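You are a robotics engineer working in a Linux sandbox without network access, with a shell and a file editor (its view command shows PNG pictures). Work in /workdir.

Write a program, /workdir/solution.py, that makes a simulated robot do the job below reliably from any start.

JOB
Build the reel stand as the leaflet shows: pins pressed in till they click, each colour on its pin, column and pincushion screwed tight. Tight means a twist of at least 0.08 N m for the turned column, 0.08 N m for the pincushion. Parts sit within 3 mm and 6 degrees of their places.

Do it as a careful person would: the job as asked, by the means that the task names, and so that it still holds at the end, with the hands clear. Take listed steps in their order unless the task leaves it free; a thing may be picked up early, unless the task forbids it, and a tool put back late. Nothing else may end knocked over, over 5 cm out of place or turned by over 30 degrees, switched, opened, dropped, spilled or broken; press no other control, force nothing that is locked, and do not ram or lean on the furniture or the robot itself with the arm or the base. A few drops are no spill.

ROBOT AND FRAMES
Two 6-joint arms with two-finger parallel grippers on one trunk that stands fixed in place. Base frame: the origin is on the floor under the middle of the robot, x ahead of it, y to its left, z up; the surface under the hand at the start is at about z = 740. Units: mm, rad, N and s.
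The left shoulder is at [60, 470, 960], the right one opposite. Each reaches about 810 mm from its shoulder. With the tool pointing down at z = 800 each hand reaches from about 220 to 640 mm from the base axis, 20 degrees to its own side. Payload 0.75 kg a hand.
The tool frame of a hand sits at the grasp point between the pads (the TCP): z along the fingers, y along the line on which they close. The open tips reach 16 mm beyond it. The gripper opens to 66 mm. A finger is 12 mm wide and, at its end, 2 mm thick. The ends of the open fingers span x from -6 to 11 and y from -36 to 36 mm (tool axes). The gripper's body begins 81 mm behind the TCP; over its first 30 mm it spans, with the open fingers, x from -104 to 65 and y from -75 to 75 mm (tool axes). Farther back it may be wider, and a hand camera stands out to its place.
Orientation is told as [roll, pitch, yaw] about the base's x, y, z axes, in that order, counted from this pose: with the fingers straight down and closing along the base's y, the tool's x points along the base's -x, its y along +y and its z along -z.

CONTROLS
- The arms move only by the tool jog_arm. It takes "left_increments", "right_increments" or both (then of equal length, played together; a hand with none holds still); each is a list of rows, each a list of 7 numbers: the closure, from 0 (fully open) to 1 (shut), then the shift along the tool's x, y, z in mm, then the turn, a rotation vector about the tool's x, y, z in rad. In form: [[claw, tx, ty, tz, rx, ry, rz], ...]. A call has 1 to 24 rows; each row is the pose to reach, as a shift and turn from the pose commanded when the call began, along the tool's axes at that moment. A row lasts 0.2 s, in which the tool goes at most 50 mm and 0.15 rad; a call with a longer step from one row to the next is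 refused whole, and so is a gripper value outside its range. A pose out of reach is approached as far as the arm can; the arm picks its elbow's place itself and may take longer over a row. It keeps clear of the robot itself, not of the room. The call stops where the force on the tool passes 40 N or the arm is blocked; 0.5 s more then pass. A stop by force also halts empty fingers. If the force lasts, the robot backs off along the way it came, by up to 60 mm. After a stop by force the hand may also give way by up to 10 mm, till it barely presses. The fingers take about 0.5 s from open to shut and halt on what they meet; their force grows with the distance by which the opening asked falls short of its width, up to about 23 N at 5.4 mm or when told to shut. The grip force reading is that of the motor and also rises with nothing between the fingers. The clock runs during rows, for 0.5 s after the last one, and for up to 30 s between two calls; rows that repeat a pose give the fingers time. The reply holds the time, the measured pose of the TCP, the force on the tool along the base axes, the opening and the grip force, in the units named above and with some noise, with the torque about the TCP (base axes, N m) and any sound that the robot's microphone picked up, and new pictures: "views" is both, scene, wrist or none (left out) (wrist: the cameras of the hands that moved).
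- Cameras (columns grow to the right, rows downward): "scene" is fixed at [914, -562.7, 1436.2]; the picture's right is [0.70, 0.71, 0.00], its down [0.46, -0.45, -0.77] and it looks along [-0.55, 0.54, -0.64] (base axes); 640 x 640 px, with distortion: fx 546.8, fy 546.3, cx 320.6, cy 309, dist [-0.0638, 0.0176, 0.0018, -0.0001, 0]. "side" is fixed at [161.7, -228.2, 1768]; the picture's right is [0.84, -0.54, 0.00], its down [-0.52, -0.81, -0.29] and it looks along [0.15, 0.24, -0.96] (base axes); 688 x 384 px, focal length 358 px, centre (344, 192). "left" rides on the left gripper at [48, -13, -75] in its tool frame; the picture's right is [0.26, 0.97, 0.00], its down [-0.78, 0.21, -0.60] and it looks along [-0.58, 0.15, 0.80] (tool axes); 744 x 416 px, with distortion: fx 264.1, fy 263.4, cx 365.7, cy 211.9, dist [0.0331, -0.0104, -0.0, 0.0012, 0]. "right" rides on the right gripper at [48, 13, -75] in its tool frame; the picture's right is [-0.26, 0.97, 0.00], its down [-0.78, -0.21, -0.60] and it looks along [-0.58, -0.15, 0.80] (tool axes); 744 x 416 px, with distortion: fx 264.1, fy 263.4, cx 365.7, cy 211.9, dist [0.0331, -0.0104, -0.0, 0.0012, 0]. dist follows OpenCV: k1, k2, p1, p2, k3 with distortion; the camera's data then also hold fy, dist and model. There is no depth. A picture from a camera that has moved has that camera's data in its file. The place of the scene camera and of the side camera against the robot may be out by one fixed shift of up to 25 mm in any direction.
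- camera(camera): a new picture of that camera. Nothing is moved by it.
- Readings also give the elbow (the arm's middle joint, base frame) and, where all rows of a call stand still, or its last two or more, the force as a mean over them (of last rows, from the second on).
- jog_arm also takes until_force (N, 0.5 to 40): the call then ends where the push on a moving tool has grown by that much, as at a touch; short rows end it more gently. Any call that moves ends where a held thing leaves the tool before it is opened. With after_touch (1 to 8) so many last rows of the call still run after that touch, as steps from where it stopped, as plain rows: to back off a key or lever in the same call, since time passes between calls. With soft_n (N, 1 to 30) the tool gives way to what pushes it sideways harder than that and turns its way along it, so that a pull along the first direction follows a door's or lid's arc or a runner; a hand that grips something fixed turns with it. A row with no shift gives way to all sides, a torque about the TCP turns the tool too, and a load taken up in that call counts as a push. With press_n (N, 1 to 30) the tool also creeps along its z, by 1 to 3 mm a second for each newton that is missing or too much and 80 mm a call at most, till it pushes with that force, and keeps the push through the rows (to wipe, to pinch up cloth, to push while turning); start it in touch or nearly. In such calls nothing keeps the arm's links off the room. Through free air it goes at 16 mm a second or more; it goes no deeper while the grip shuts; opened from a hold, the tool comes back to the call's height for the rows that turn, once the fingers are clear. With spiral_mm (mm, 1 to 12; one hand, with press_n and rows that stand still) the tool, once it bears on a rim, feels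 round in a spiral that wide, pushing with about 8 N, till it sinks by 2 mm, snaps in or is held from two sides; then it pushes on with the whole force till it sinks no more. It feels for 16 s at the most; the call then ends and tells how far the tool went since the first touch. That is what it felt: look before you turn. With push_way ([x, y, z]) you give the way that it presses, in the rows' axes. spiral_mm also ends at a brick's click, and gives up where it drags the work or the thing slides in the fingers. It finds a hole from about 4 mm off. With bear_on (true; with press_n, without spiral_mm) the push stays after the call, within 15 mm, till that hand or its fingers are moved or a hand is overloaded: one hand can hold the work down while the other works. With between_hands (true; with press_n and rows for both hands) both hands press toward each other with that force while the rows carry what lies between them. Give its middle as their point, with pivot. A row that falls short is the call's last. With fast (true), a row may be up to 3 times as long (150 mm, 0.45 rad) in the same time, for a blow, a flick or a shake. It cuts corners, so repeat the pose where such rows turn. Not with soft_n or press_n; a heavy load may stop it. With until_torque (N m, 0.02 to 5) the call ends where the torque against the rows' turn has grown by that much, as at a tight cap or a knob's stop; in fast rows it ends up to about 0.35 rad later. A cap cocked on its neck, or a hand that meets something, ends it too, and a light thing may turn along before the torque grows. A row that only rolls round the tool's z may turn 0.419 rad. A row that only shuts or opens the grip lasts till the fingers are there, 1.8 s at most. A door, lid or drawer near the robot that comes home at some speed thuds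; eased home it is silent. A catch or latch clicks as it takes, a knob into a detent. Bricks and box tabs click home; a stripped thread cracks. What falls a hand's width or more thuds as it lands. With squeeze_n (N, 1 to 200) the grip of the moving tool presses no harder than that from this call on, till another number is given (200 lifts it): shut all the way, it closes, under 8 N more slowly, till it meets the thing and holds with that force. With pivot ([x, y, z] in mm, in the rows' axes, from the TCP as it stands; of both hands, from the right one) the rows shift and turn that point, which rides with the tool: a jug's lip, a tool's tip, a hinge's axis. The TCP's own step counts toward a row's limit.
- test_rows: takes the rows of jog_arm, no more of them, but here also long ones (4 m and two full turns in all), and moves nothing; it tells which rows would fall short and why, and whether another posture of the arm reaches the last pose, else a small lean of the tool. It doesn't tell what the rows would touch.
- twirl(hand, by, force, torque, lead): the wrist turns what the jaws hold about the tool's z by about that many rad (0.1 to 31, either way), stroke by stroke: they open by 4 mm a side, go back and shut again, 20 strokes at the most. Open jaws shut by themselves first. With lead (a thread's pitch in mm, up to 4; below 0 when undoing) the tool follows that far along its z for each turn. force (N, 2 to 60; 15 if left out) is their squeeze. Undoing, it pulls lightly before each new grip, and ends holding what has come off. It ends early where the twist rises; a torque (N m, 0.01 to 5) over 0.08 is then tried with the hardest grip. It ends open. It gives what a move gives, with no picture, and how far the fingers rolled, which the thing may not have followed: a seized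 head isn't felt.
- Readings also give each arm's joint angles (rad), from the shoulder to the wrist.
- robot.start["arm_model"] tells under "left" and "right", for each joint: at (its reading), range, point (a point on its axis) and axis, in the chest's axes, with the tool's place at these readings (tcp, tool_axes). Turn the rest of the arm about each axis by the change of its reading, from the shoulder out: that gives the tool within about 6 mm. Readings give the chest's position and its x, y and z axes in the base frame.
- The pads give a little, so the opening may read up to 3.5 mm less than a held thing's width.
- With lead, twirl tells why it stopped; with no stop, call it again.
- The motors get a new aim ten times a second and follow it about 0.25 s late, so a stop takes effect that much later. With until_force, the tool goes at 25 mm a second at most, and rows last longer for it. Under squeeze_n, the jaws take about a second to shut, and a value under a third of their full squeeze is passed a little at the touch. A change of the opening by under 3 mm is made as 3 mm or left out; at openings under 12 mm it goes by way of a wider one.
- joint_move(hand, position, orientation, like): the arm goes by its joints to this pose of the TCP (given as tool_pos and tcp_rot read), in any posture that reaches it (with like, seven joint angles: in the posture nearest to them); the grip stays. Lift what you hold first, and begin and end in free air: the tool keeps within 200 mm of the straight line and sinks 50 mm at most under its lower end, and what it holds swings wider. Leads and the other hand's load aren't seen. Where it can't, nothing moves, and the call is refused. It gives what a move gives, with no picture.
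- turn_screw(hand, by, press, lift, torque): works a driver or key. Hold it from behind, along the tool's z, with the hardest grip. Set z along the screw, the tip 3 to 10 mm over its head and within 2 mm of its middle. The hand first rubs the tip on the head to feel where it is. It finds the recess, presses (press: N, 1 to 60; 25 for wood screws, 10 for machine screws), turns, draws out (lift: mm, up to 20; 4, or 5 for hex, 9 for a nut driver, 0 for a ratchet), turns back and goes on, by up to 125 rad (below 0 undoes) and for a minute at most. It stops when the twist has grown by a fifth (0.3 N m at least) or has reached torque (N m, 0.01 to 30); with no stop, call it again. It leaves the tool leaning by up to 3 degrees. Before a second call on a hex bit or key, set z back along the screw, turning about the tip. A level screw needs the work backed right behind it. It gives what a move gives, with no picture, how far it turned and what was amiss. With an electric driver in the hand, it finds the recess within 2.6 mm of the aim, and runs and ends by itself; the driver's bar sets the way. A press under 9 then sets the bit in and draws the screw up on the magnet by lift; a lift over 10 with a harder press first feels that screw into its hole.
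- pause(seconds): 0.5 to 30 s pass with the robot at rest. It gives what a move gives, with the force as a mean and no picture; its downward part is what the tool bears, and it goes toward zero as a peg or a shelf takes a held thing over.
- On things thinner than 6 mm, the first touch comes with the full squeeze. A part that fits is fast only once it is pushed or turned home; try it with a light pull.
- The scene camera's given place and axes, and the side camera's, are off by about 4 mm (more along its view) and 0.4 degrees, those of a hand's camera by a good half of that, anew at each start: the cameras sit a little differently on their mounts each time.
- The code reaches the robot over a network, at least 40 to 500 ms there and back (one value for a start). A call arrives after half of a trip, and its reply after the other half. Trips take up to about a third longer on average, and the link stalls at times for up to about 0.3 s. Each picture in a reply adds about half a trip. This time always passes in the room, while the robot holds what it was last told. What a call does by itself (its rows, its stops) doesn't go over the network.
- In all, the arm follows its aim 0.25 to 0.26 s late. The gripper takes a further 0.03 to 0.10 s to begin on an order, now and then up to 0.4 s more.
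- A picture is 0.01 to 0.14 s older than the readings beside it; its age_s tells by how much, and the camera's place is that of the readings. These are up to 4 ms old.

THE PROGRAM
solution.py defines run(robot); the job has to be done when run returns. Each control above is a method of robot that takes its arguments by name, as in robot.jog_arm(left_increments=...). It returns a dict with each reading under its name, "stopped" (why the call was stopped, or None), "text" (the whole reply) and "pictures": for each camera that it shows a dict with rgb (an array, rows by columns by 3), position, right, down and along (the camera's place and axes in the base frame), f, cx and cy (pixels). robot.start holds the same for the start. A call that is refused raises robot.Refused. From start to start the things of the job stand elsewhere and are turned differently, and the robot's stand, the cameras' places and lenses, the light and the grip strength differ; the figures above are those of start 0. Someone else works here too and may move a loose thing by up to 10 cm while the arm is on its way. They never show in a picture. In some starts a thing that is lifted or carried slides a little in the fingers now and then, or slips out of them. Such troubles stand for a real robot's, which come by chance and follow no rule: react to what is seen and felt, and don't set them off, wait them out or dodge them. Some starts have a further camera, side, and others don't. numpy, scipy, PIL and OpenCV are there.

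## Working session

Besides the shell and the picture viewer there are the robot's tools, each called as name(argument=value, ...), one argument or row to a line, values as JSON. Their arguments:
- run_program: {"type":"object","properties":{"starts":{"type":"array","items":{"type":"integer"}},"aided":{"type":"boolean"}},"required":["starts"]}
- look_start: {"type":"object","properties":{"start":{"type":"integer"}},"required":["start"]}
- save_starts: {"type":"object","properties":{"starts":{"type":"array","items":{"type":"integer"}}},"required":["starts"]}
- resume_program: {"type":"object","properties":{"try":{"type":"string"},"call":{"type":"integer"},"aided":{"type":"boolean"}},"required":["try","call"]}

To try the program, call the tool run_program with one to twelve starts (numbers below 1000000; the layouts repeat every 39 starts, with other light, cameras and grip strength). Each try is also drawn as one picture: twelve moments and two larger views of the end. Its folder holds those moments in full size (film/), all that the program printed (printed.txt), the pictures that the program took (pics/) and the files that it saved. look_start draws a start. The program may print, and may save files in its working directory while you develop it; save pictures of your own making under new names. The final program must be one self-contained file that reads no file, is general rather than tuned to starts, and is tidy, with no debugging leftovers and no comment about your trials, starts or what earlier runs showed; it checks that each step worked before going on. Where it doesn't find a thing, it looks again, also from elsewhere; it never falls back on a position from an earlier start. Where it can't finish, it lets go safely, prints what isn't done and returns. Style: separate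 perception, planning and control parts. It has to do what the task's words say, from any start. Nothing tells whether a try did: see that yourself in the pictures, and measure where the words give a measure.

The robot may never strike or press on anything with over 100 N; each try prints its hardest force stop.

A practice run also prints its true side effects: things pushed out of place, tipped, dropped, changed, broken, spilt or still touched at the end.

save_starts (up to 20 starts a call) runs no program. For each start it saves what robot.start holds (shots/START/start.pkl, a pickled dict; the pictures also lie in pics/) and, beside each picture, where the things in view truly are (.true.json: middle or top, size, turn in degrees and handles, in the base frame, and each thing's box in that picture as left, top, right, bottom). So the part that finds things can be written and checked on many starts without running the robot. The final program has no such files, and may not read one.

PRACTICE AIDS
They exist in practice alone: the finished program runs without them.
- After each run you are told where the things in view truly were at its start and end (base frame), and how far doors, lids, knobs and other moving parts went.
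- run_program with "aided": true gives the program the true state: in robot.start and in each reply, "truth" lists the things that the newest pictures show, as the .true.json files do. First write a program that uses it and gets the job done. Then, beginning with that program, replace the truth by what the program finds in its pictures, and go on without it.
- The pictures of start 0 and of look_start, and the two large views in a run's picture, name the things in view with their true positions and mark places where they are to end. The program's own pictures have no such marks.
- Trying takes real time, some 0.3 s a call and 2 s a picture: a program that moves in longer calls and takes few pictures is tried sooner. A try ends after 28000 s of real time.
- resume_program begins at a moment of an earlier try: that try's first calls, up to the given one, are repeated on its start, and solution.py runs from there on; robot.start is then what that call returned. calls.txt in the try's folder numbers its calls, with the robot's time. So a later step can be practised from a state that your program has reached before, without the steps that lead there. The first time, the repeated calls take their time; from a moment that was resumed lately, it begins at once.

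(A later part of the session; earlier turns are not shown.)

```bash
cd /workdir; sed -n 1,420p src/c_perception.py
```

```text
# =================================================================================== PERCEPTION

OPPONENTS = np.array([[.25, .35, .2], [1., -1., 0], [.5, .5, -1.]], np.float32).T
PROFILE_STEP, PROFILE_HALF = .5, 10     # profiles across an edge: pixels a sample, samples a side
COLOUR_CAP = .33                        # colours farther apart than this are simply different


def hue(rgb):
    """Colour features that change little with the light."""
    logs = np.log(np.maximum(rgb, 0) + 10)
    return np.stack([logs[..., 0] - logs[..., 1], logs[..., 2] - logs[..., 1], .22 * logs[..., 1]], -1)


def tones(rgb):
    return rgb @ OPPONENTS


def colour_gap(a, b):
    return np.minimum(norm(a - b), COLOUR_CAP)


def mirrored(rays, normals, place):
    """The colours of dull steel at this place: it shows the ceiling or the ground, and is tinted by the ground."""
    level = floor_at(place)
    ground = np.array(COLOURS['oak' if level > 0 else 'table' if level < 0 else 'mat'])
    skyward = .5 + .5 * np.tanh(2.5 * (rays[:, 2:] - 2 * (rays * normals).sum(1)[:, None] * normals[:, 2:]) + .2)
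    return skyward * (105 + .5 * ground) + (1 - skyward) * (18 + .62 * ground)


class Picture:
    """An undistorted picture with its camera's pose T; blind marks pixels that show nothing of use."""

    def __init__(self, shot):
        self.f, self.centre = shot['f'], np.array([shot['cx'], shot['cy']])
        self.size = np.array(shot['rgb'].shape[1::-1])
        ideal = np.array([[self.f, 0, shot['cx']], [0, self.f, shot['cy']], [0, 0, 1]])
        lens = ideal.copy()
        lens[1, 1] = shot.get('fy', self.f)
        u, v = cv2.initUndistortRectifyMap(lens, np.array(shot.get('dist', np.zeros(5)), float), None, ideal,
                                           tuple(self.size), cv2.CV_32FC1)
        self.rgb = cv2.remap(shot['rgb'].astype(np.float32), u, v, cv2.INTER_CUBIC, borderMode=cv2.BORDER_REPLICATE)
        self.blind = (u < 2) | (v < 2) | (u > self.size[0] - 3) | (v > self.size[1] - 3)
        axes = Rotation.from_matrix(np.c_[shot['right'], shot['down'], shot['along']]).as_matrix()
        self.T, self.smooth = pose(axes, shot['position']), self.blurred(.7)

    @property
    def eye(self):
        return self.T[:3, 3]

    def pixels(self, local):
        return local[..., :2] / np.maximum(local[..., 2:], 2) * self.f + self.centre

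    def project(self, points):
        return self.pixels(carry(inv(self.T), points))

    def rays(self, uv):
        return unit(np.concatenate([(uv - self.centre) / self.f, np.ones(uv.shape[:-1] + (1,))], -1)) @ self.T[:3, :3].T

    def shows(self, uv, border=3):
        inside = ((uv > border) & (uv < self.size - 1 - border)).all(-1)
        at = np.where(inside[..., None], uv, 0).round().astype(int)
        return inside & ~self.blind[at[..., 1], at[..., 0]]

    def sample(self, uv, image=None):
        uv = uv.astype(np.float32)
        return cv2.remap(self.rgb if image is None else image, uv[..., 0], uv[..., 1], cv2.INTER_LINEAR,
                         borderMode=cv2.BORDER_REPLICATE)

    def grid(self, step, low=(0, 0), high=None):
        high = self.size if high is None else high
        return np.dstack(np.meshgrid(np.arange(low[0], high[0], step), np.arange(low[1], high[1], step)))

    def render(self, bodies, uv):
        """Depth, index of the body and colour that the models give at these pixels."""
        shape, rays = uv.shape[:-1], self.rays(uv.reshape(-1, 2))
        depth, who = np.full(len(rays), np.inf), np.full(len(rays), -1)
        colour = np.tile(np.array(COLOURS['room'], float), (len(rays), 1))
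        for i, body in enumerate(bodies):
            R = body.T[:3, :3]
            eye = (self.eye - body.T[:3, 3]) @ R
            for solid in body.solids:
                to_centre = R @ (solid.centre - eye)
                beyond = to_centre @ to_centre - solid.radius ** 2
                k = np.flatnonzero(rays @ to_centre > (np.sqrt(beyond) if beyond > 0 else -np.inf))
                if len(k):
                    far, normal, paint = solid.cast(eye, rays[k] @ R)
                    nearer = far < depth[k]
                    k, normal, paint = k[nearer], normal[nearer] @ R.T, paint[nearer]
                    colour[k] = paint * (.62 + .38 * np.maximum(normal[:, 2:], -.3))
                    if (paint < 0).any():
                        colour[k] = np.where(paint < 0, mirrored(rays[k], normal, body.T[:3, 3]), colour[k])
                    depth[k], who[k] = far[nearer], i
        return depth.reshape(shape), who.reshape(shape), colour.reshape(shape + (3,))

    def open_to(self, points, bodies):
        """Which of the points the picture shows with none of the bodies well in front of them."""
        uv = self.project(points)
        return self.shows(uv) & (self.render(bodies, uv)[0] > norm(points - self.eye) - 25)

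    def balance(self, bodies):
        """Scales the colours so that the mat and the table come out as in the models."""
        uv = self.grid(9)
        depth, who, colour = self.render(bodies, uv)
        place = self.eye + self.rays(uv) * np.minimum(depth, 1e4)[..., None]
        floor = (who == 0) & self.shows(uv) & (place[..., 0] < 140) & (np.abs(place[..., 1]) < 440)
        mat = floor & (place[..., 2] > -1)
        use = mat if mat.sum() > 60 else floor
        if use.sum() > 20:
            self.rgb *= np.median(colour[use] / np.maximum(self.sample(uv)[use], 1), axis=0).astype(np.float32)
            self.smooth = self.blurred(.7)

    def outline(self, points, margin):
        """The pixels within margin of the points' convex outline."""
        mask = np.zeros(self.blind.shape, np.uint8)
        cv2.fillConvexPoly(mask, cv2.convexHull(self.project(points).round().astype(np.int32)), 1)
        return cv2.dilate(mask, cv2.getStructuringElement(cv2.MORPH_ELLIPSE, (2 * margin + 1,) * 2)) > 0

    def hide(self, fingers, load=None):
        """Makes the picture blind to the fingers, but not to the top of a slim load between them."""
        hidden = np.any([self.outline(carry(fingers.T, hull.corners), 4) for hull in fingers.solids], axis=0)
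        if load and load.slim:
            hidden &= ~self.outline(carry(load.T, load.skin[load.skin[:, 2] > load.height - 1]), 6)
        self.blind |= hidden

    def blurred(self, sigma):
        return tones(cv2.GaussianBlur(self.rgb, (0, 0), sigma))


class Edges:
    """Points on the edges that the wanted bodies should show, each with the colour profile across it."""

    def __init__(self, picture, bodies, wanted=None, pitch=5):
        found = [(np.zeros((0, 3)), np.zeros((0, 3)), np.zeros(0, int))]
        for i, body in enumerate(bodies):
            local = inv(picture.T) @ body.T
            for solid in body.solids if wanted is None or body in wanted else []:
                centre = carry(local, solid.centre)
                if (np.abs(centre[:2]) - 1.8 * solid.radius < .55 * centre[2] * picture.size / picture.f).all():
                    points, tangents = solid.edges(inv(local)[:3, 3], pitch / picture.f)
                    found.append((carry(local, points), tangents @ local[:3, :3].T, np.full(len(points), i)))
        points, tangents, who = (np.concatenate(column) for column in zip(*found))
        uv = picture.pixels(points)
        across = unit(tangents[:, :2] * points[:, 2:] - points[:, :2] * tangents[:, 2:])[:, ::-1] * [1, -1]
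        k = np.flatnonzero((points[:, 2] > 15) & picture.shows(uv, 6))
        depth, _, colour = picture.render(bodies, uv[k, None] + across[k, None] * np.array([[-.2], [.2]]))
        far = norm(points[k])
        k = k[(np.abs(depth.min(1) - far) < .012 * far + 1) & (norm(tones(colour[:, 0] - colour[:, 1])) > 10)]
        self.points, self.who, self.uv, self.across = points[k], who[k], uv[k], across[k]
        at = (np.arange(2 * PROFILE_HALF) - PROFILE_HALF + .5) * PROFILE_STEP
        between = (at[1:] + at[:-1]) / 2
        blur = np.exp(-.5 * ((between[:, None] - between) / 1.3) ** 2) * PROFILE_STEP / (1.3 * np.sqrt(2 * np.pi))
        colour = picture.render(bodies, self.uv[:, None] + self.across[:, None] * at[:, None])[2]
        self.profile = blur @ np.diff(tones(colour), axis=1)
        self.window = np.exp(-.5 * (between / 2.2) ** 2)

    def search(self, picture, reach):
        """Finds the places across each edge, within reach pixels, that look like its profile."""
        n = int(reach / PROFILE_STEP)
        at = (np.arange(2 * (PROFILE_HALF + n)) - PROFILE_HALF - n + .5) * PROFILE_STEP
        line, along = self.uv[:, None] + self.across[:, None] * at[:, None], self.across[:, None, ::-1] * [-1, 1]
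        seen = np.diff(sum(picture.sample(line + k * along, picture.smooth) for k in (-1.3, 0, 1.3)) / 3, axis=1)
        slide = np.lib.stride_tricks.sliding_window_view
        weighted = (self.profile * self.window[:, None]).astype(np.float32)
        cross = np.einsum('ndci,nic->nd', slide(seen, len(self.window), axis=1), weighted)
        expected = (weighted * self.profile).sum((1, 2))[:, None]
        present = slide((seen ** 2).sum(2), len(self.window), axis=1) @ self.window
        score = cross / np.sqrt(expected * (present + .02 * expected + 3) + 1e-9)
        score *= np.minimum(1, (6 * expected / np.maximum(present, 1e-6)) ** .25)
        a, b, c = score[:, :-2], score[:, 1:-1], score[:, 2:]
        peak = (b > a) & (b >= c) & (b > .45)
        fine = np.where(peak, .5 * (a - c) / np.minimum(a - 2 * b + c, -1e-6), 0)
        self.peak_at, self.peak = (np.arange(1 - n, n) + fine) * PROFILE_STEP, np.where(peak, (b - .45) / .55, 0)
        self.trust = np.clip(np.sqrt(expected[:, 0]) / 7, .15, 1)

    def match(self, offsets, width):
        """For each edge the best place near its offset, and how good it is."""
        merit = self.peak * np.exp(-.5 * ((self.peak_at - offsets[:, None]) / width) ** 2)
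        return self.peak_at[np.arange(len(merit)), merit.argmax(1)], merit.max(1)

    def jacobian(self, picture, origin):
        """How far each edge moves across itself for a twist about origin."""
        depth = self.points[:, 2:]
        rate = np.c_[self.across, -(self.across * self.points[:, :2]).sum(1) / depth[:, 0]] * picture.f / depth
        rate = rate @ picture.T[:3, :3].T
        return np.c_[rate, np.cross(carry(picture.T, self.points) - origin, rate)]


Fit = namedtuple('Fit', 'quality camera_cov covs counts qualities')


def fit(picture, bodies, camera_cov=None, free=None, riders=(), wanted=None, reaches=(8, 4, 2.5), holders=None):
    """Moves the camera and the free bodies (a dict of covariances) till the models' edges lie on the
    picture's. The riders move with the camera, and the bodies in the dict holders with their holders."""
    free, holders = free or {}, holders or {}
    covs = [np.eye(6) * 1e-12 if camera_cov is None else camera_cov] + list(free.values())
    blocks = [slice(6 * i, 6 * i + 6) for i in range(len(covs))]
    prior, moved = np.zeros((6 * len(covs),) * 2), np.zeros(6 * len(covs))
    for block, cov in zip(blocks, covs):
        prior[block, block] = inv(cov)
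    groups = [[leader] + [body for body in bodies if leader in (holders.get(body), holders.get(holders.get(body)))]
              for leader in free]
    for reach in reaches:
        edges = Edges(picture, bodies, wanted)
        if not len(edges.uv):
            return Fit(0., covs[0], free, dict.fromkeys(bodies, 0), dict.fromkeys(bodies, 0.))
        edges.search(picture, reach)
        of = {body: edges.who == i for i, body in enumerate(bodies)}
        standing = ~np.isin(edges.who, [bodies.index(body) for body in riders])
        J = np.hstack([-edges.jacobian(picture, picture.eye) * standing[:, None]] +
                      [edges.jacobian(picture, group[0].T[:3, 3]) * sum(of[body] for body in group)[:, None]
                       for group in groups])
        step = np.zeros(len(moved))
        for width in np.geomspace(reach, max(.9, reach / 5), 8):
            offsets, merit = edges.match(J @ step, width)
            weight = merit * edges.trust / max(1, width / 1.5) ** 2
            information = J.T @ (J * weight[:, None]) + prior
            step = np.linalg.solve(information, J.T @ (weight * offsets) - prior @ moved)
        moved += step
        for block, group in zip(blocks[1:], groups):
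            motion = nudge(group[0].T, step[block]) @ inv(group[0].T)
            for body in group:
                body.T = motion @ body.T
        before, picture.T = picture.T, nudge(picture.T, step[:6])
        for body in riders:
            body.T = picture.T @ inv(before) @ body.T
    good = np.clip((edges.match(J @ step, 1.2)[1] - .1) / .4, 0, 1) * edges.trust
    cov, counts = inv(information), {body: edges.trust[k].sum() for body, k in of.items()}
    return Fit(good.sum() / edges.trust.sum(), cov[:6, :6], {body: cov[b, b] for b, body in zip(blocks[1:], free)},
               counts, {body: good[k].sum() / max(counts[body], 1e-9) for body, k in of.items()})


def likely_camera_poses(picture, bodies, span, count=3):
    """Turns the camera about itself by up to span radians; gives the poses where the edges agree best."""
    edges = Edges(picture, bodies, pitch=9)
    jump = edges.profile.sum(1)
    k = norm(jump) > 15
    if k.sum() < 10:
        return [picture.T]
    points, across, jump, image = edges.points[k], edges.across[k], unit(jump[k]), picture.blurred(2.8)
    angles, turns, scores = np.arange(-span, span + 1e-6, 4 / picture.f), [], []
    for roll in np.linspace(-.6 * span, .6 * span, 9):
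        R = Rotation.from_rotvec([(a, b, roll) for a in angles for b in angles]).as_matrix()
        uv = picture.pixels(points @ R.transpose(0, 2, 1))
        seen = picture.sample(uv + 3 * across, image) - picture.sample(uv - 3 * across, image)
        agree = np.maximum((seen * jump).sum(2), 0) ** 2 / ((seen ** 2).sum(2) + 60)
        scores.append((agree * picture.shows(uv)).mean(1))
        turns.append(R)
    turns, scores, poses = np.concatenate(turns), np.concatenate(scores), []
    for _ in range(count):
        best = turns[scores.argmax()]
        poses.append(picture.T @ pose(best.T))
        scores[norm(turns[:, 2] - best[2]) < 12 / picture.f] = 0
    return poses


def orient(picture, bodies, camera_cov, span):
    """Finds a roughly known camera's pose from the bodies in its picture."""
    results = []
    for T in likely_camera_poses(picture, bodies, span):
        picture.T = T
        results.append((fit(picture, bodies, camera_cov, reaches=(14, 8, 4)).quality, picture.T))
    quality, picture.T = max(results, key=lambda result: result[0])
    return quality


def blueness(picture, points):
    """How blue the picture is at these points, and where it is bright enough to tell."""
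    uv = picture.project(points)
    rgb = picture.sample(uv, cv2.GaussianBlur(picture.rgb, (0, 0), 1))
    usable = picture.shows(uv) & (rgb.max(-1) > .45 * np.percentile(picture.rgb.max(2), 80))
    return np.log((rgb[..., 2] + 10) / (rgb[..., 0] + 10)), usable


def plane(xs, ys, z):
    return np.stack(np.broadcast_arrays(xs[:, None], ys, z), -1).astype(float)


def best_placing(votes, points, pattern, size):
    """The pose on the plane of points at which pattern(x, y) agrees best with the votes."""
    cell, results = points[1, 0, 0] - points[0, 0, 0], []
    window = plane(*(np.arange(-(half // cell), half // cell + 1) * cell for half in size), 0)
    for yaw in np.arange(-.26, .261, .02):
        x, y, _ = np.moveaxis(carry(spin(-yaw), window), -1, 0)
        score = cv2.filter2D(np.float32(votes), -1, pattern(x, y), borderType=cv2.BORDER_CONSTANT)
        results.append((score.max(), shift(*points.reshape(-1, 3)[score.argmax()]) @ spin(yaw)))
    return max(results, key=lambda result: result[0])[1]


def find_mat(picture):
    """The board frame in the robot's base frame, roughly, from the outline of the blue mat."""
    def mat(x, y):
        outside = np.maximum(np.maximum(MAT_X[0] - x, x - MAT_X[1]), np.abs(y) - MAT_Y[1])
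        return np.where((outside < 0) & (np.maximum(np.abs(x), np.abs(y)) > 70), 1., -1. * (outside < 35))

    points = plane(np.arange(0, 1000, 5), np.arange(-900, 900, 5), TABLE_TOP + MAT_THICKNESS)
    blue, usable = blueness(picture, points)
    votes = np.clip((blue - np.percentile(blue[usable], (10, 95)).mean()) / .15, -1, 1) * usable
    return best_placing(votes, points, mat, (280, 460))


def find_easel(pictures):
    """The easel's pose, from where the leaflet's white margin meets the table."""
    def foot(x, y):
        return np.sign(x) * (np.abs(x) < 14) * np.where(np.abs(y) < EASEL_HALF_WIDTH, 1., -1. * (x > 0))

    points, votes = plane(np.arange(MAT_X[1] + 6, 400, 3), np.arange(-500, 500, 3), -MAT_THICKNESS), 0
    for picture in pictures:
        blue, usable = blueness(picture, points)
        votes = votes + np.clip((blue + .1) / .12, -1, 1) * usable
    return shift(z=MAT_THICKNESS) @ best_placing(votes, points, foot, (75, EASEL_HALF_WIDTH + 30))


def find_board(picture, bodies):
    """The board frame in the robot's base frame and how well the bodies fit. Puts the fixed camera's
    picture into the board frame."""
    given = picture.T
    picture.T = inv(find_mat(picture)) @ given
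    orient(picture, bodies, spread(15, .02), .03)
    picture.balance(bodies)
    quality = fit(picture, bodies, spread(5, .01)).quality
    T = given @ inv(picture.T)
    return shift(*T[:2, 3], TABLE_TOP + MAT_THICKNESS) @ spin(np.arctan2(T[1, 0], T[0, 0])), quality


def measure_mount(picture, mount, opening):
    """The hand camera's pose in the frame of the fingers, from the fingers' outlines."""
    grey, share = cv2.GaussianBlur(picture.rgb.mean(2), (0, 0), .7), np.linspace(0, 1, 16)[:, None]
    lines = np.array([(a + share * (b - a) + (0, opening / 2, 0)) * (1, side, 1)
                      for side in (1, -1) for a, b in FINGER_LINES])
    cores = np.repeat([(4, side * (opening / 2 + 2), -10) for side in (1, -1)], 3, axis=0)
    prior, twist = inv(spread(2.2, .002)), np.zeros(6)

    def project(twist, points):
        return picture.pixels(carry(inv(nudge(mount, twist)), points))

    for reach in (22, 14, 8, 5, 3, 2, 2):
        uv = project(twist, lines)
        outward = unit(uv[:, -1] - uv[:, 0])[:, ::-1] * [1, -1]
        outward *= np.sign(((uv.mean(1) - project(twist, cores)) * outward).sum(1))[:, None]
        outward, uv, at = np.repeat(outward, len(share), 0), uv.reshape(-1, 2), np.arange(-reach - 2, reach + 2.1, .5)
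        seen = picture.sample(uv[:, None] + outward[:, None] * at[:, None], grey)
        rise = seen[:, 4:-2] - seen[:, 2:-4]
        score = rise * (seen[:, :-6] < .55 * seen[:, 6:]) * (seen[:, :-6] < .45 * np.percentile(grey, 85))
        i, j = np.arange(len(uv)), np.clip(score.argmax(1), 1, rise.shape[1] - 2)
        a, b, c = rise[i, j - 1], rise[i, j], rise[i, j + 1]
        offset = at[3:-3][j] + .5 * np.clip(.5 * (a - c) / np.minimum(a - 2 * b + c, -1e-6), -1, 1)
        weight = (score[i, j] > 4) * picture.shows(uv, 5) / (1 + (3 * offset / reach) ** 2) ** 2
        weight *= np.repeat([1, 1, .3] * 2, len(share))
        J = np.array([((project(twist + 1e-4 * e, lines).reshape(-1, 2) - uv) * outward).sum(1) * 1e4
                      for e in np.eye(6)]).T
        twist = twist + np.linalg.solve(J.T @ (J * weight[:, None]) + prior, J.T @ (weight * offset) - prior @ twist)
    return nudge(mount, twist), weight.sum() / (4.6 * len(share))


class Calibration:
    """Where an arm's fingers truly are for its joint readings, learnt from its camera's pictures.

    A Kalman filter holds the joints' offsets (6), the shoulder's shift (3), a lasting twist of the
    tool (6) and a twist that holds only near the latest posture (6).
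    """
    LASTING = np.r_[[.02] * 3, [.06] * 3, 15, 15, 3, [1] * 3, [.002] * 3]
    LOCAL = np.r_[[.7] * 3, [.004] * 3]

    def __init__(self, shoulder, side):
        self.nominal_shoulder, self.mount, self.last = shoulder, camera_mount(side), None
        self.x, self.cov = np.zeros(21), np.diag(np.r_[self.LASTING, self.LOCAL] ** 2)

    @property
    def offsets(self):
        return self.x[:6]

    @property
    def shoulder(self):
        return shift(*self.x[6:9]) @ self.nominal_shoulder

    @property
    def tool_twist(self):
        return nudge(pose(), self.x[9:15] + self.x[15:])

    def tool(self, q):
        return self.shoulder @ forward(q + self.offsets)[0] @ self.tool_twist

    def joints(self, T):
        return inverse(inv(self.shoulder) @ T @ inv(self.tool_twist)) - self.offsets

    def jacobian(self, q, point):
        """The twist about point for each joint's turn."""
        _, axes, points = forward(q + self.offsets)
        axes = axes @ self.shoulder[:3, :3].T
        return np.c_[np.cross(axes, point - carry(self.shoulder, points)), axes].T

    def _camera(self, q):
        tool = self.tool(q)
        camera, R = tool @ self.mount, tool[:3, :3]
        by_tool = np.block([[R, skew(tool[:3, 3] - camera[:3, 3]) @ R], [np.zeros((3, 3)), R]])
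        return camera, np.hstack([self.jacobian(q, camera[:3, 3]), np.eye(6, 3), by_tool, by_tool])

    def predict(self, q):
        """The camera's pose and its covariance."""
        kept = np.ones(21)
        kept[15:] = 0 if self.last is None else .9 * np.exp(-norm(q - self.last) / .6)
        self.x, self.last = self.x * kept, q
        self.cov = self.cov * np.outer(kept, kept) + np.diag(np.r_[self.LASTING ** 2 * 1e-5,
                                                                   self.LOCAL ** 2 * (1 - kept[15:] ** 2)])
        camera, H = self._camera(q)
        return camera, H @ self.cov @ H.T

    def correct(self, q, camera, camera_cov):
        """Takes in the camera's pose as fitted under the predicted covariance."""
        start = self.x
        for _ in range(3):
            expected, H = self._camera(q)
            S = H @ self.cov @ H.T
            gain = np.linalg.solve(S, H @ self.cov).T
            self.x = start + gain @ (twist_between(expected, camera) + H @ (self.x - start))
        self.cov = self.cov - .95 * gain @ (S - camera_cov) @ gain.T


def likeness(picture, others, part, slack=0.):
    """How much better the picture is explained with the part than without: in pixels, and as a share
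```

```bash
cd /workdir; sed -n 420,780p src/c_perception.py
```

```text
    """How much better the picture is explained with the part than without: in pixels, and as a share
    of the most that could be expected. The part may first slide by up to slack mm to where that is
    most. None where it is mostly out of sight."""
    uv, scale = picture.project(carry(part.T, part.skin)), norm(part.middle - picture.eye) / picture.f
    if picture.shows(uv).mean() < .35:
        return None
    step = max(1., np.ptp(uv, axis=0).max() / 40)
    n, rim = int(slack / scale / step), 5
    uv = picture.grid(step, uv.min(0) - (n + rim) * step, uv.max(0) + (n + rim + 1) * step)
    (_, who, with_part), (_, behind, without) = picture.render(others + [part], uv), picture.render(others, uv)
    shown, seen, without = picture.shows(uv), hue(picture.sample(uv)), hue(without)
    covered, middle = np.uint8(who == len(others)), np.pad(np.ones(np.subtract(who.shape, 2 * n), bool), n)
    inside = np.nonzero(covered & middle)
    around = np.nonzero((cv2.dilate(covered, np.ones((9, 9))) > cv2.dilate(covered, np.ones((5, 5)))) & middle)
    if shown[inside].sum() < 12:
        return None
    offsets = np.unique(np.linspace(-n, n, 13).round().astype(int))
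    slides, with_part = np.array(list(itertools.product(offsets, offsets))), hue(with_part[inside])
    k = inside[0] + slides[:, 1:], inside[1] + slides[:, :1]
    unexplained = np.where(behind < 0, COLOUR_CAP / 2, colour_gap(seen, without))
    gains = ((unexplained[k] - colour_gap(seen[k], with_part)) * shown[k]).sum(1)
    best = gains.argmax()
    ray = picture.rays(picture.project(part.middle) + slides[best] * step)
    if n and ray[2] < -.3:
        part.T = shift(*(picture.eye + ray * (part.middle - picture.eye)[2] / ray[2] - part.middle)) @ part.T
    most = (np.maximum(colour_gap(without[k][best], with_part), .08) * shown[k][best]).sum()
    k = around[0] + slides[best, 1], around[1] + slides[best, 0]
    spilt = (colour_gap(seen[k], np.median(with_part, axis=0)) < unexplained[k] - .05) & shown[k]
    alone = np.clip(1.6 - 2.2 * spilt.sum() / max(shown[k].sum(), 1), 0, 1)
    return alone * gains[best] * step ** 2 / COLOUR_CAP, alone * gains[best] / max(most, 1.)


def colour_match(part, picture, others):
    """At every other pixel: the models' depth, and how much more it looks like the part than like them."""
    seen, (depth, behind, known) = hue(picture.rgb[::2, ::2]), picture.render(others, picture.grid(2))
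    lathe, known = part.solids[0], np.float32(hue(known))
    areas = norm(lathe.steps) * (lathe.profile[:-1, 0] + lathe.profile[1:, 0]) * (1.2 + lathe.normals[:, 1])
    paint = hue(.9 * np.array(max(lathe.colours, key=lambda colour: areas[(lathe.colours == colour).all(1)].sum())))
    unexplained = np.where(behind < 0, COLOUR_CAP / 2, colour_gap(seen, known))
    if part.shiny:
        paint = known * (.35, .35, 0) + np.maximum(seen, known) * (0, 0, 1)
        unexplained *= 2 * (norm(cv2.morphologyEx(known, cv2.MORPH_GRADIENT, np.ones((3, 3)))) < .1) * (behind == 0)
    match = np.clip(unexplained - (1 + part.shiny) * colour_gap(seen, paint), 0, COLOUR_CAP)
    return np.float32(np.minimum(depth, 1e4)), np.float32(match)


def colour_spots(part, pictures, others, count):
    """The places on the table that stand out by the part's main colour, as (score, spot), the best first.
    A shiny part stands out only by what looks upward."""
    standing = [part.height - 1] if part.shiny else np.array([.25, .5, .75]) * min(part.height, 80)
    layers = [standing] + ([[part.radius + 2]] if part.can_lie else [])
    radius = 6. if part.shiny else max(part.radius, 5)
    floor = plane(np.arange(-270, 260, 2), np.arange(-600, 600, 2), 0)
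    floor[..., 2] = floor_at(floor)
    x, y = np.mgrid[-45:46, -45:46] * 2
    ring = np.abs(np.hypot(x, y) - 1.3 * radius - 16) < 5
    rings = [ring & (a * x + b * y > np.abs(b * x + a * y)) for a, b in ((1, 0), (-1, 0), (0, 1), (0, -1))]
    kernels = [np.hypot(x, y) < .85 * radius] + (rings if part.shiny else [ring])
    disc, *rings = (np.float32(kernel / kernel.sum()) for kernel in kernels)
    total, weights = np.zeros((2, len(layers)) + floor.shape[:2])
    for picture in pictures:
        depth, match = colour_match(part, picture, others)
        for i, heights in enumerate(layers):
            gain = shown = 0
            for height in heights:
                uv, far = picture.project(floor + UP * height), norm(floor + UP * height - picture.eye)
                free = picture.shows(uv) & (picture.sample(uv).max(2) > 30) & (picture.sample(uv / 2, depth) > far - 15)
                share = np.float32(free) / len(heights)
                gain, shown = gain + picture.sample(uv / 2, match) * share / COLOUR_CAP, shown + share
            weight = cv2.filter2D(shown, -1, disc) ** 2 * picture.f / far
            around = np.max([cv2.filter2D(gain, -1, ring) for ring in rings], axis=0)
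            total[i] += weight * (cv2.filter2D(gain, -1, disc) - 2 * around)
            weights[i] += weight
    off_mat = np.maximum(np.maximum(MAT_X[0] - floor[..., 0], floor[..., 0] - MAT_X[1]), abs(floor[..., 1]) - MAT_Y[1])
    score, spots = (total / (weights + .6)).max(0) * np.interp(off_mat, (35, 70), (1, .5)), []
    for other in others:
        if isinstance(other, Part):
            score[norm((floor - other.middle)[..., :2]) < other.radius + radius] = 0
    while len(spots) < count and score.max() > .04:
        spots.append((score.max(), floor.reshape(-1, 3)[score.argmax()] * (1, 1, 0)))
        score[norm((floor - spots[-1][1])[..., :2]) < radius + 15] = 0
    return spots


def resting_poses(part, spot):
    """The ways in which the part could rest with its middle over spot, as (pose, covariance)."""
    floor, half = float(floor_at(spot)), UP * part.height / 2
    edges = [(spot[0] - MAT_X[0], (-1, 0, 0)), (MAT_X[1] - spot[0], (1, 0, 0)),
             (spot[1] - MAT_Y[0], (0, -1, 0)), (MAT_Y[1] - spot[1], (0, 1, 0))]
    inside, outward = min(edges)
    near_edge = abs(inside) < part.radius + 10
    stands = [(EYE, level, spread((5, 5, .3), (.004, .004, .3))) for level in
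              ((0., -MAT_THICKNESS) if near_edge else (floor,))]
    if near_edge:
        lean = np.arctan(1.3 * MAT_THICKNESS / (2 * part.radius))
        stands.append((rot(np.cross(UP, outward) * lean), part.radius * np.sin(lean) - MAT_THICKNESS,
                       spread((5, 5, 1.5), (.1, .1, .3), pivot=half)))
    for R, level, cov in stands:
        yield pose(R, spot * (1, 1, 0) - R @ half * (1, 1, 0) + UP * level), cov
    if part.can_lie:
        for yaw in np.arange(0, np.pi if part.two_way else 2 * np.pi, np.pi / 8):
            R = rot(UP * yaw) @ rot((0, np.pi / 2, 0))
            cov = spread((5, 5, .4), (.01, .04, .25), rot(UP * yaw), R @ half)
            yield pose(R, spot * (1, 1, 0) - R @ half + UP * (floor + part.radius)), cov


def misfit(part):
    """How far the part is from resting on the mat or the table, in mm."""
    skin = carry(part.T, part.skin)
    sunk, afloat = (floor_at(skin, -2) - skin[:, 2]).max(), (skin[:, 2] - floor_at(skin, 2)).min()
    overhanging = part.T[2, 2] > .998 and part.T[2, 3] > floor_at(part.middle, 2) + 3
    return max(sunk, afloat, 6. * overhanging)


def best_turn(picture, part, others):
    """A keyed part's pose, turned about its axis to where the picture shows its pegs: their colours tell
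    where they stand, and their outlines which is which."""
    start, bare, scores = part.T, Body(part.name, part.solids[:1], part.T), 0
    turns = np.array([start @ spin(angle) for angle in np.radians(np.arange(0, 360, 2))])
    for peg in part.solids[1:]:
        axis = peg.at + np.outer(np.linspace(peg.profile[0, 1] + 3, peg.profile[-1, 1] - 1, 8), UP)
        points = axis @ turns[:, :3, :3].transpose(0, 2, 1) + turns[:, None, :3, 3]
        uv = picture.project(points)
        depth, _, behind = picture.render(others + [bare], uv)
        seen, shown = hue(picture.sample(uv)), picture.shows(uv) & (depth > norm(points - picture.eye) - 2)
        scores += ((colour_gap(seen, hue(behind)) - colour_gap(seen, hue(.85 * peg.colours[0]))) * shown).sum(1)
    trials = []
    for i in (scores.argmax() + np.arange(4) * len(turns) // 4) % len(turns):
        part.T = turns[i]
        result = fit(picture, others + [part], free={part: spread(.1, (.001, .001, .05))}, wanted=[part], reaches=(3,))
        trials.append(((result.qualities[part] - .35) * result.counts[part] + 5 * scores[i], part.T))
    part.T = start
    return max(trials, key=lambda trial: trial[0])[1]


def settle(part, picture, others, spot, witnesses=()):
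    """The resting pose near spot that explains the picture best, and further pictures too, as
    (share, pose, covariance)."""
    near = [body for body in others if not isinstance(body, Part) or norm(body.middle - spot) < 160]

    def fitted(picture, T, cov, reaches):
        part.T = T
        return fit(picture, near + [part], free={part: cov}, wanted=[part], reaches=reaches).qualities[part], part.T

    def refined(T, cov):
        if part.keyed:
            fitted(picture, T, cov, (12, 6))
            T = best_turn(picture, part, near)
        quality, T = fitted(picture, T, cov, (6, 4, 2.5))
        pixels, share = likeness(picture, near, part) or (0, 0)
        odds = np.exp(-(misfit(part) / 6) ** 2) * (1 if T[2, 2] > .7 else .8)
        votes = [quality, quality] + [fitted(other, T, spread(2, .03), (3,))[0] for other in witnesses]
        return odds * max(pixels, 0) ** .5 * (.1 + np.mean(votes)), (share + quality) / 2, T, cov

    ranked = []
    for part.T, cov in resting_poses(part, spot):
        seen = likeness(picture, near, part, 14)
        if seen:
            ranked.append((seen[0] + 1e6 * (part.T[2, 2] > .7), part.T, cov))
    results = [refined(T, cov) for _, T, cov in sorted(ranked, key=lambda entry: -entry[0])[:7]]
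    if part.shiny:
        results += [refined(part.flipped(T), cov) for _, _, T, cov in results if T[2, 2] < .7]
    return max(results, key=lambda result: result[0])[1:] if results else (0., None, None)


def brass_share(picture, pin, others):
    """How much of a pin's length in sight looks like brass, which mirrors anything but blue; else None."""
    points = carry(pin.T, np.outer(np.linspace(.3, .95, 14) * pin.height, UP))
    shown = picture.open_to(points, others)
    return (hue(picture.sample(picture.project(points)[None])[0])[shown, 1] < -.35).mean() if shown.sum() > 3 else None


def support(picture, part, others):
    """How well the picture's colours bear a part out at its pose, up to 1; None if it is out of sight.
    On the stand a shiny part mirrors the wood round it, so there its outline counts as well."""
    if part.slim:
        share = brass_share(picture, part, others)
        return share and .8 * share
    T, outline = part.T, 0
    if part.shiny and T[2, 3] > BOSS_TOP:
        play = spread((.5, .5, .2), .01)
        outline = fit(picture, others + [part], free={part: play}, wanted=[part], reaches=(3,)).qualities[part] - .1
        part.T = T
    seen = picture.open_to(carry(T, part.skin[::5]), others).mean() > .6 and likeness(picture, others, part, 7)
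    part.T = T
    return np.clip(seen[1] + outline, -.3, .8) if seen else None


def agreement(part, pictures, others):
    """How well the pictures that show its place bear the part out there, as a mean share."""
    total, weights = 0., .3
    for picture in pictures:
        share, weight = support(picture, part, others), np.sqrt(picture.f / norm(part.middle - picture.eye))
        if share is not None:
            total, weights = total + weight * share, weights + weight
    return total / weights


def clearest(pictures, part, spot, others):
    """The picture that shows a part at this spot best, and up to two more that show it well."""
    around = spot + np.array([(a, b, c) for a in (-1, 1) for b in (-1, 1) for c in (0, 1)]) * part.radius
    clarity = {p: p.open_to(around, others).mean() ** 3 * p.f / norm(spot - p.eye) for p in pictures}
    ranked = sorted(pictures, key=clarity.get, reverse=True)
    return ranked[:1] + [picture for picture in ranked[1:3] if clarity[picture] > .3]


def search(part, pictures, others, count=3):
    """Looks for a loose part anywhere in the pictures; gives the share and the pose at the best place."""
    best = (0., None)
    for score, spot in colour_spots(part, pictures, others, count):
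        picture, *witnesses = clearest(pictures, part, spot, others)
        share, part.T, _ = settle(part, picture, others, spot, witnesses)
        if part.T is not None:
            share = (share + agreement(part, pictures, others) + 2 * score) / 4
            best = max(best, (share, part.T), key=lambda result: result[0])
        if best[0] > .36:
            break
    return best


def refit(picture, bodies, part, guesses, margin):
    """Moves the part to the best of the guesses, given as (pose, covariance), if that fits the picture's
    edges better than its present pose by the margin; tells whether it did."""
    def trial(T, cov, reaches):
        part.T = T
        result = fit(picture, bodies, free={part: cov}, wanted=[part], reaches=reaches)
        return result.qualities[part], result.counts[part], part.T

    start = part.T
    quality, count, _ = trial(start, spread((.1, .1, .3), .003), (2.5,))
    trials = [trial(T, cov, (4, 2.5)) for T, cov in guesses]
    best, T = max(((q * min(1, n / (.6 * count + 1)), T) for q, n, T in trials), key=lambda result: result[0])
    part.T = T if best > quality + margin else start
    return best > quality + margin


def track_load(picture, bodies, load, swayed):
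    """Moves a held part to where the picture shows it, if that is clearly elsewhere: it may have slid
    down in the fingers or, once it has touched something, swayed between the pads. For a pin these two
    look much alike, and after a touch the sway is far the likelier."""
    pad, across = carry(picture.fingers.T, PAD), picture.fingers.T[:3, 1]
    down = unit(across * across[2] - UP)
    axes, bodies = np.c_[np.cross(across, down), across, down], bodies + [picture.fingers]

    def guess(slide, angle, play, sway):
        T = shift(*pad + slide * down) @ pose(rot(across * angle)) @ shift(*-pad) @ load.T
        return T, spread((.1, .1, play), (.003, sway, .003), axes, pad - T[:3, 3])

    angles = np.linspace(-.24, .24, 7) if swayed else []
    if swayed and load.slim and refit(picture, bodies, load, [guess(0, angle, .15, .04) for angle in angles], .1):
        return
    slides = np.arange(0 if load.slim else -3, load.height - load.grip_height + 12, 3)
    guesses = [guess(slide, 0, 1.5, .003) for slide in slides]
    if not load.slim:
        guesses += [guess(slide, angle, 1.5, .04) for slide in (-3, 0) for angle in angles]
    refit(picture, bodies, load, guesses, .18 if swayed else .12)


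def leanings(angle):
    """Rotations by this angle toward eight sides."""
    return [pose(rot((angle * np.cos(side), angle * np.sin(side), 0))) for side in np.arange(8) * np.pi / 4]


def askew(seat, entry):
    """The poses in which a part can hang askew on top of the peg over its seat."""
    return [seat @ shift(z=entry - 1) @ lean @ shift(z=-2) for lean in leanings(.25) + leanings(.45)]


def is_perched(picture, bodies, part, entry):
    """Whether a part that should be on its seat is clearly higher up; if so, it is moved there."""
    seat, play = part.T, spread((.5, .5, 1.2), (.08, .08, .01), pivot=UP * part.height / 2)
    guesses = [shift(z=height) @ seat for height in np.arange(6, entry + 3, 3)] + askew(seat, entry)
    refit(picture, bodies, part, [(T, play) for T in guesses], .2)
    if (part.T - seat)[2, 3] < 5.5:
        part.T = seat
    return part.T is not seat


def find_lean(picture, bodies, pin):
    """Moves a pin that is loose in its hole to where it leans, if it clearly does."""
    refit(picture, bodies, pin, [(pin.T @ lean, spread((.05, .05, .3), .015)) for lean in leanings(.06)], .2)


class Scene:
    """All that is known of the things on the table. holders tells what each built-in part sits on."""
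    BASE_PLAY = spread((.7, .7, .05), (.0005, .0005, .006))
    TIER_PLAY = spread((.25, .25, .1), (.002, .002, .02))

    def __init__(self):
        self.board, self.base, self.easel = make_board(), make_base(), make_easel()
        self.pins = [make_pin(f'pin {k + 1}') for k in range(len(HOLDERS))]
        self.reels = {colour: make_reel(colour) for colour in (*LARGE_REELS, *SMALL_REELS)}
        self.column, self.tier, self.thimble, self.cushion = make_column(), make_tier(), make_thimble(), make_cushion()
        self.parts = [*self.pins, self.tier, self.cushion, self.column, *self.reels.values(), self.thimble]
        self.holders = {}

    def known(self, *but):
        bodies = [self.board, self.base, self.easel, *self.parts]
        return [body for body in bodies if body.T is not None and body not in but]

    @property
    def tier_turn(self):
        """How far the tier is turned from the base."""
        local = inv(self.base.T) @ self.tier.T
        return np.arctan2(local[1, 0], local[0, 0])

    @property
    def turntable(self):
        """The tier and all that it carries."""
        return [self.tier] + [part for part, holder in self.holders.items() if holder is self.tier]

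    def turn_tier(self, angle):
        """Notes that the tier sits on the column at this turn."""
        motion = self.base.T @ shift(z=TIER_SEAT) @ spin(angle) @ inv(self.tier.T)
        for body in self.turntable:
            body.T = motion @ body.T

    def find_turn(self, picture):
        """The tier turns at a touch: tries it at other turns too, and keeps one that fits clearly better."""
        start, changes, trials = self.tier_turn, [0, -.11, .11, -.22, .22], []
        if self.turntable == [self.tier]:
            changes.append(twist_between(self.tier.T, best_turn(picture, self.tier, self.known(self.tier)))[5])
        for change in changes:
            self.turn_tier(start + change)
            result = fit(picture, self.known() + [picture.fingers], free={self.tier: spread(.1, (.001, .001, .05))},
                         wanted=self.turntable, reaches=(6, 3), holders=self.holders)
            score = (result.quality - .35) * sum(result.counts.values())
            trials.append((score - 15, self.tier_turn) if change else (score, start))
        self.turn_tier(max(trials)[1])

    def see(self, arm, free=None):
        """Takes in the hand's newest picture: corrects the arm's calibration, the stand and the free
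        parts (a dict of covariances). Gives the picture and the fit."""
        picture, calibration = Picture(arm.reply['pictures'][arm.name]), arm.calibration
        picture.T, cov = calibration.predict(arm.q)
        riders = [make_fingers(arm.opening + (1.2 if arm.claw == 1 else 0), arm.tool)]
        if arm.load:
            arm.load.T = arm.tool @ arm.in_hand
            riders.append(arm.load)
        picture.hide(*riders)
        free = {self.base: self.BASE_PLAY, **(free or {})}
        if self.tier in self.holders:
            self.turn_tier(self.tier_turn)
            free.setdefault(self.tier, self.TIER_PLAY)
        landmarks = [self.board, *free, *(part for part in self.holders if part not in (self.thimble, self.cushion))]
        doubt = np.sqrt(np.trace(cov[3:, 3:]))
        if doubt > .035:
            orient(picture, [self.board, self.base], cov, min(2 * doubt, .2))
        picture.balance(self.known())
        result = fit(picture, self.known() + riders[:1], cov, free, riders, landmarks, holders=self.holders)
        if result.quality > .3:
            calibration.correct(arm.q, picture.T, result.camera_cov)
        for body in free:
            body.cov = result.covs[body]
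        picture.fingers = riders[0]
        if self.tier in self.holders and result.counts[self.tier] > 10:
            self.find_turn(picture)
        return picture, result
```

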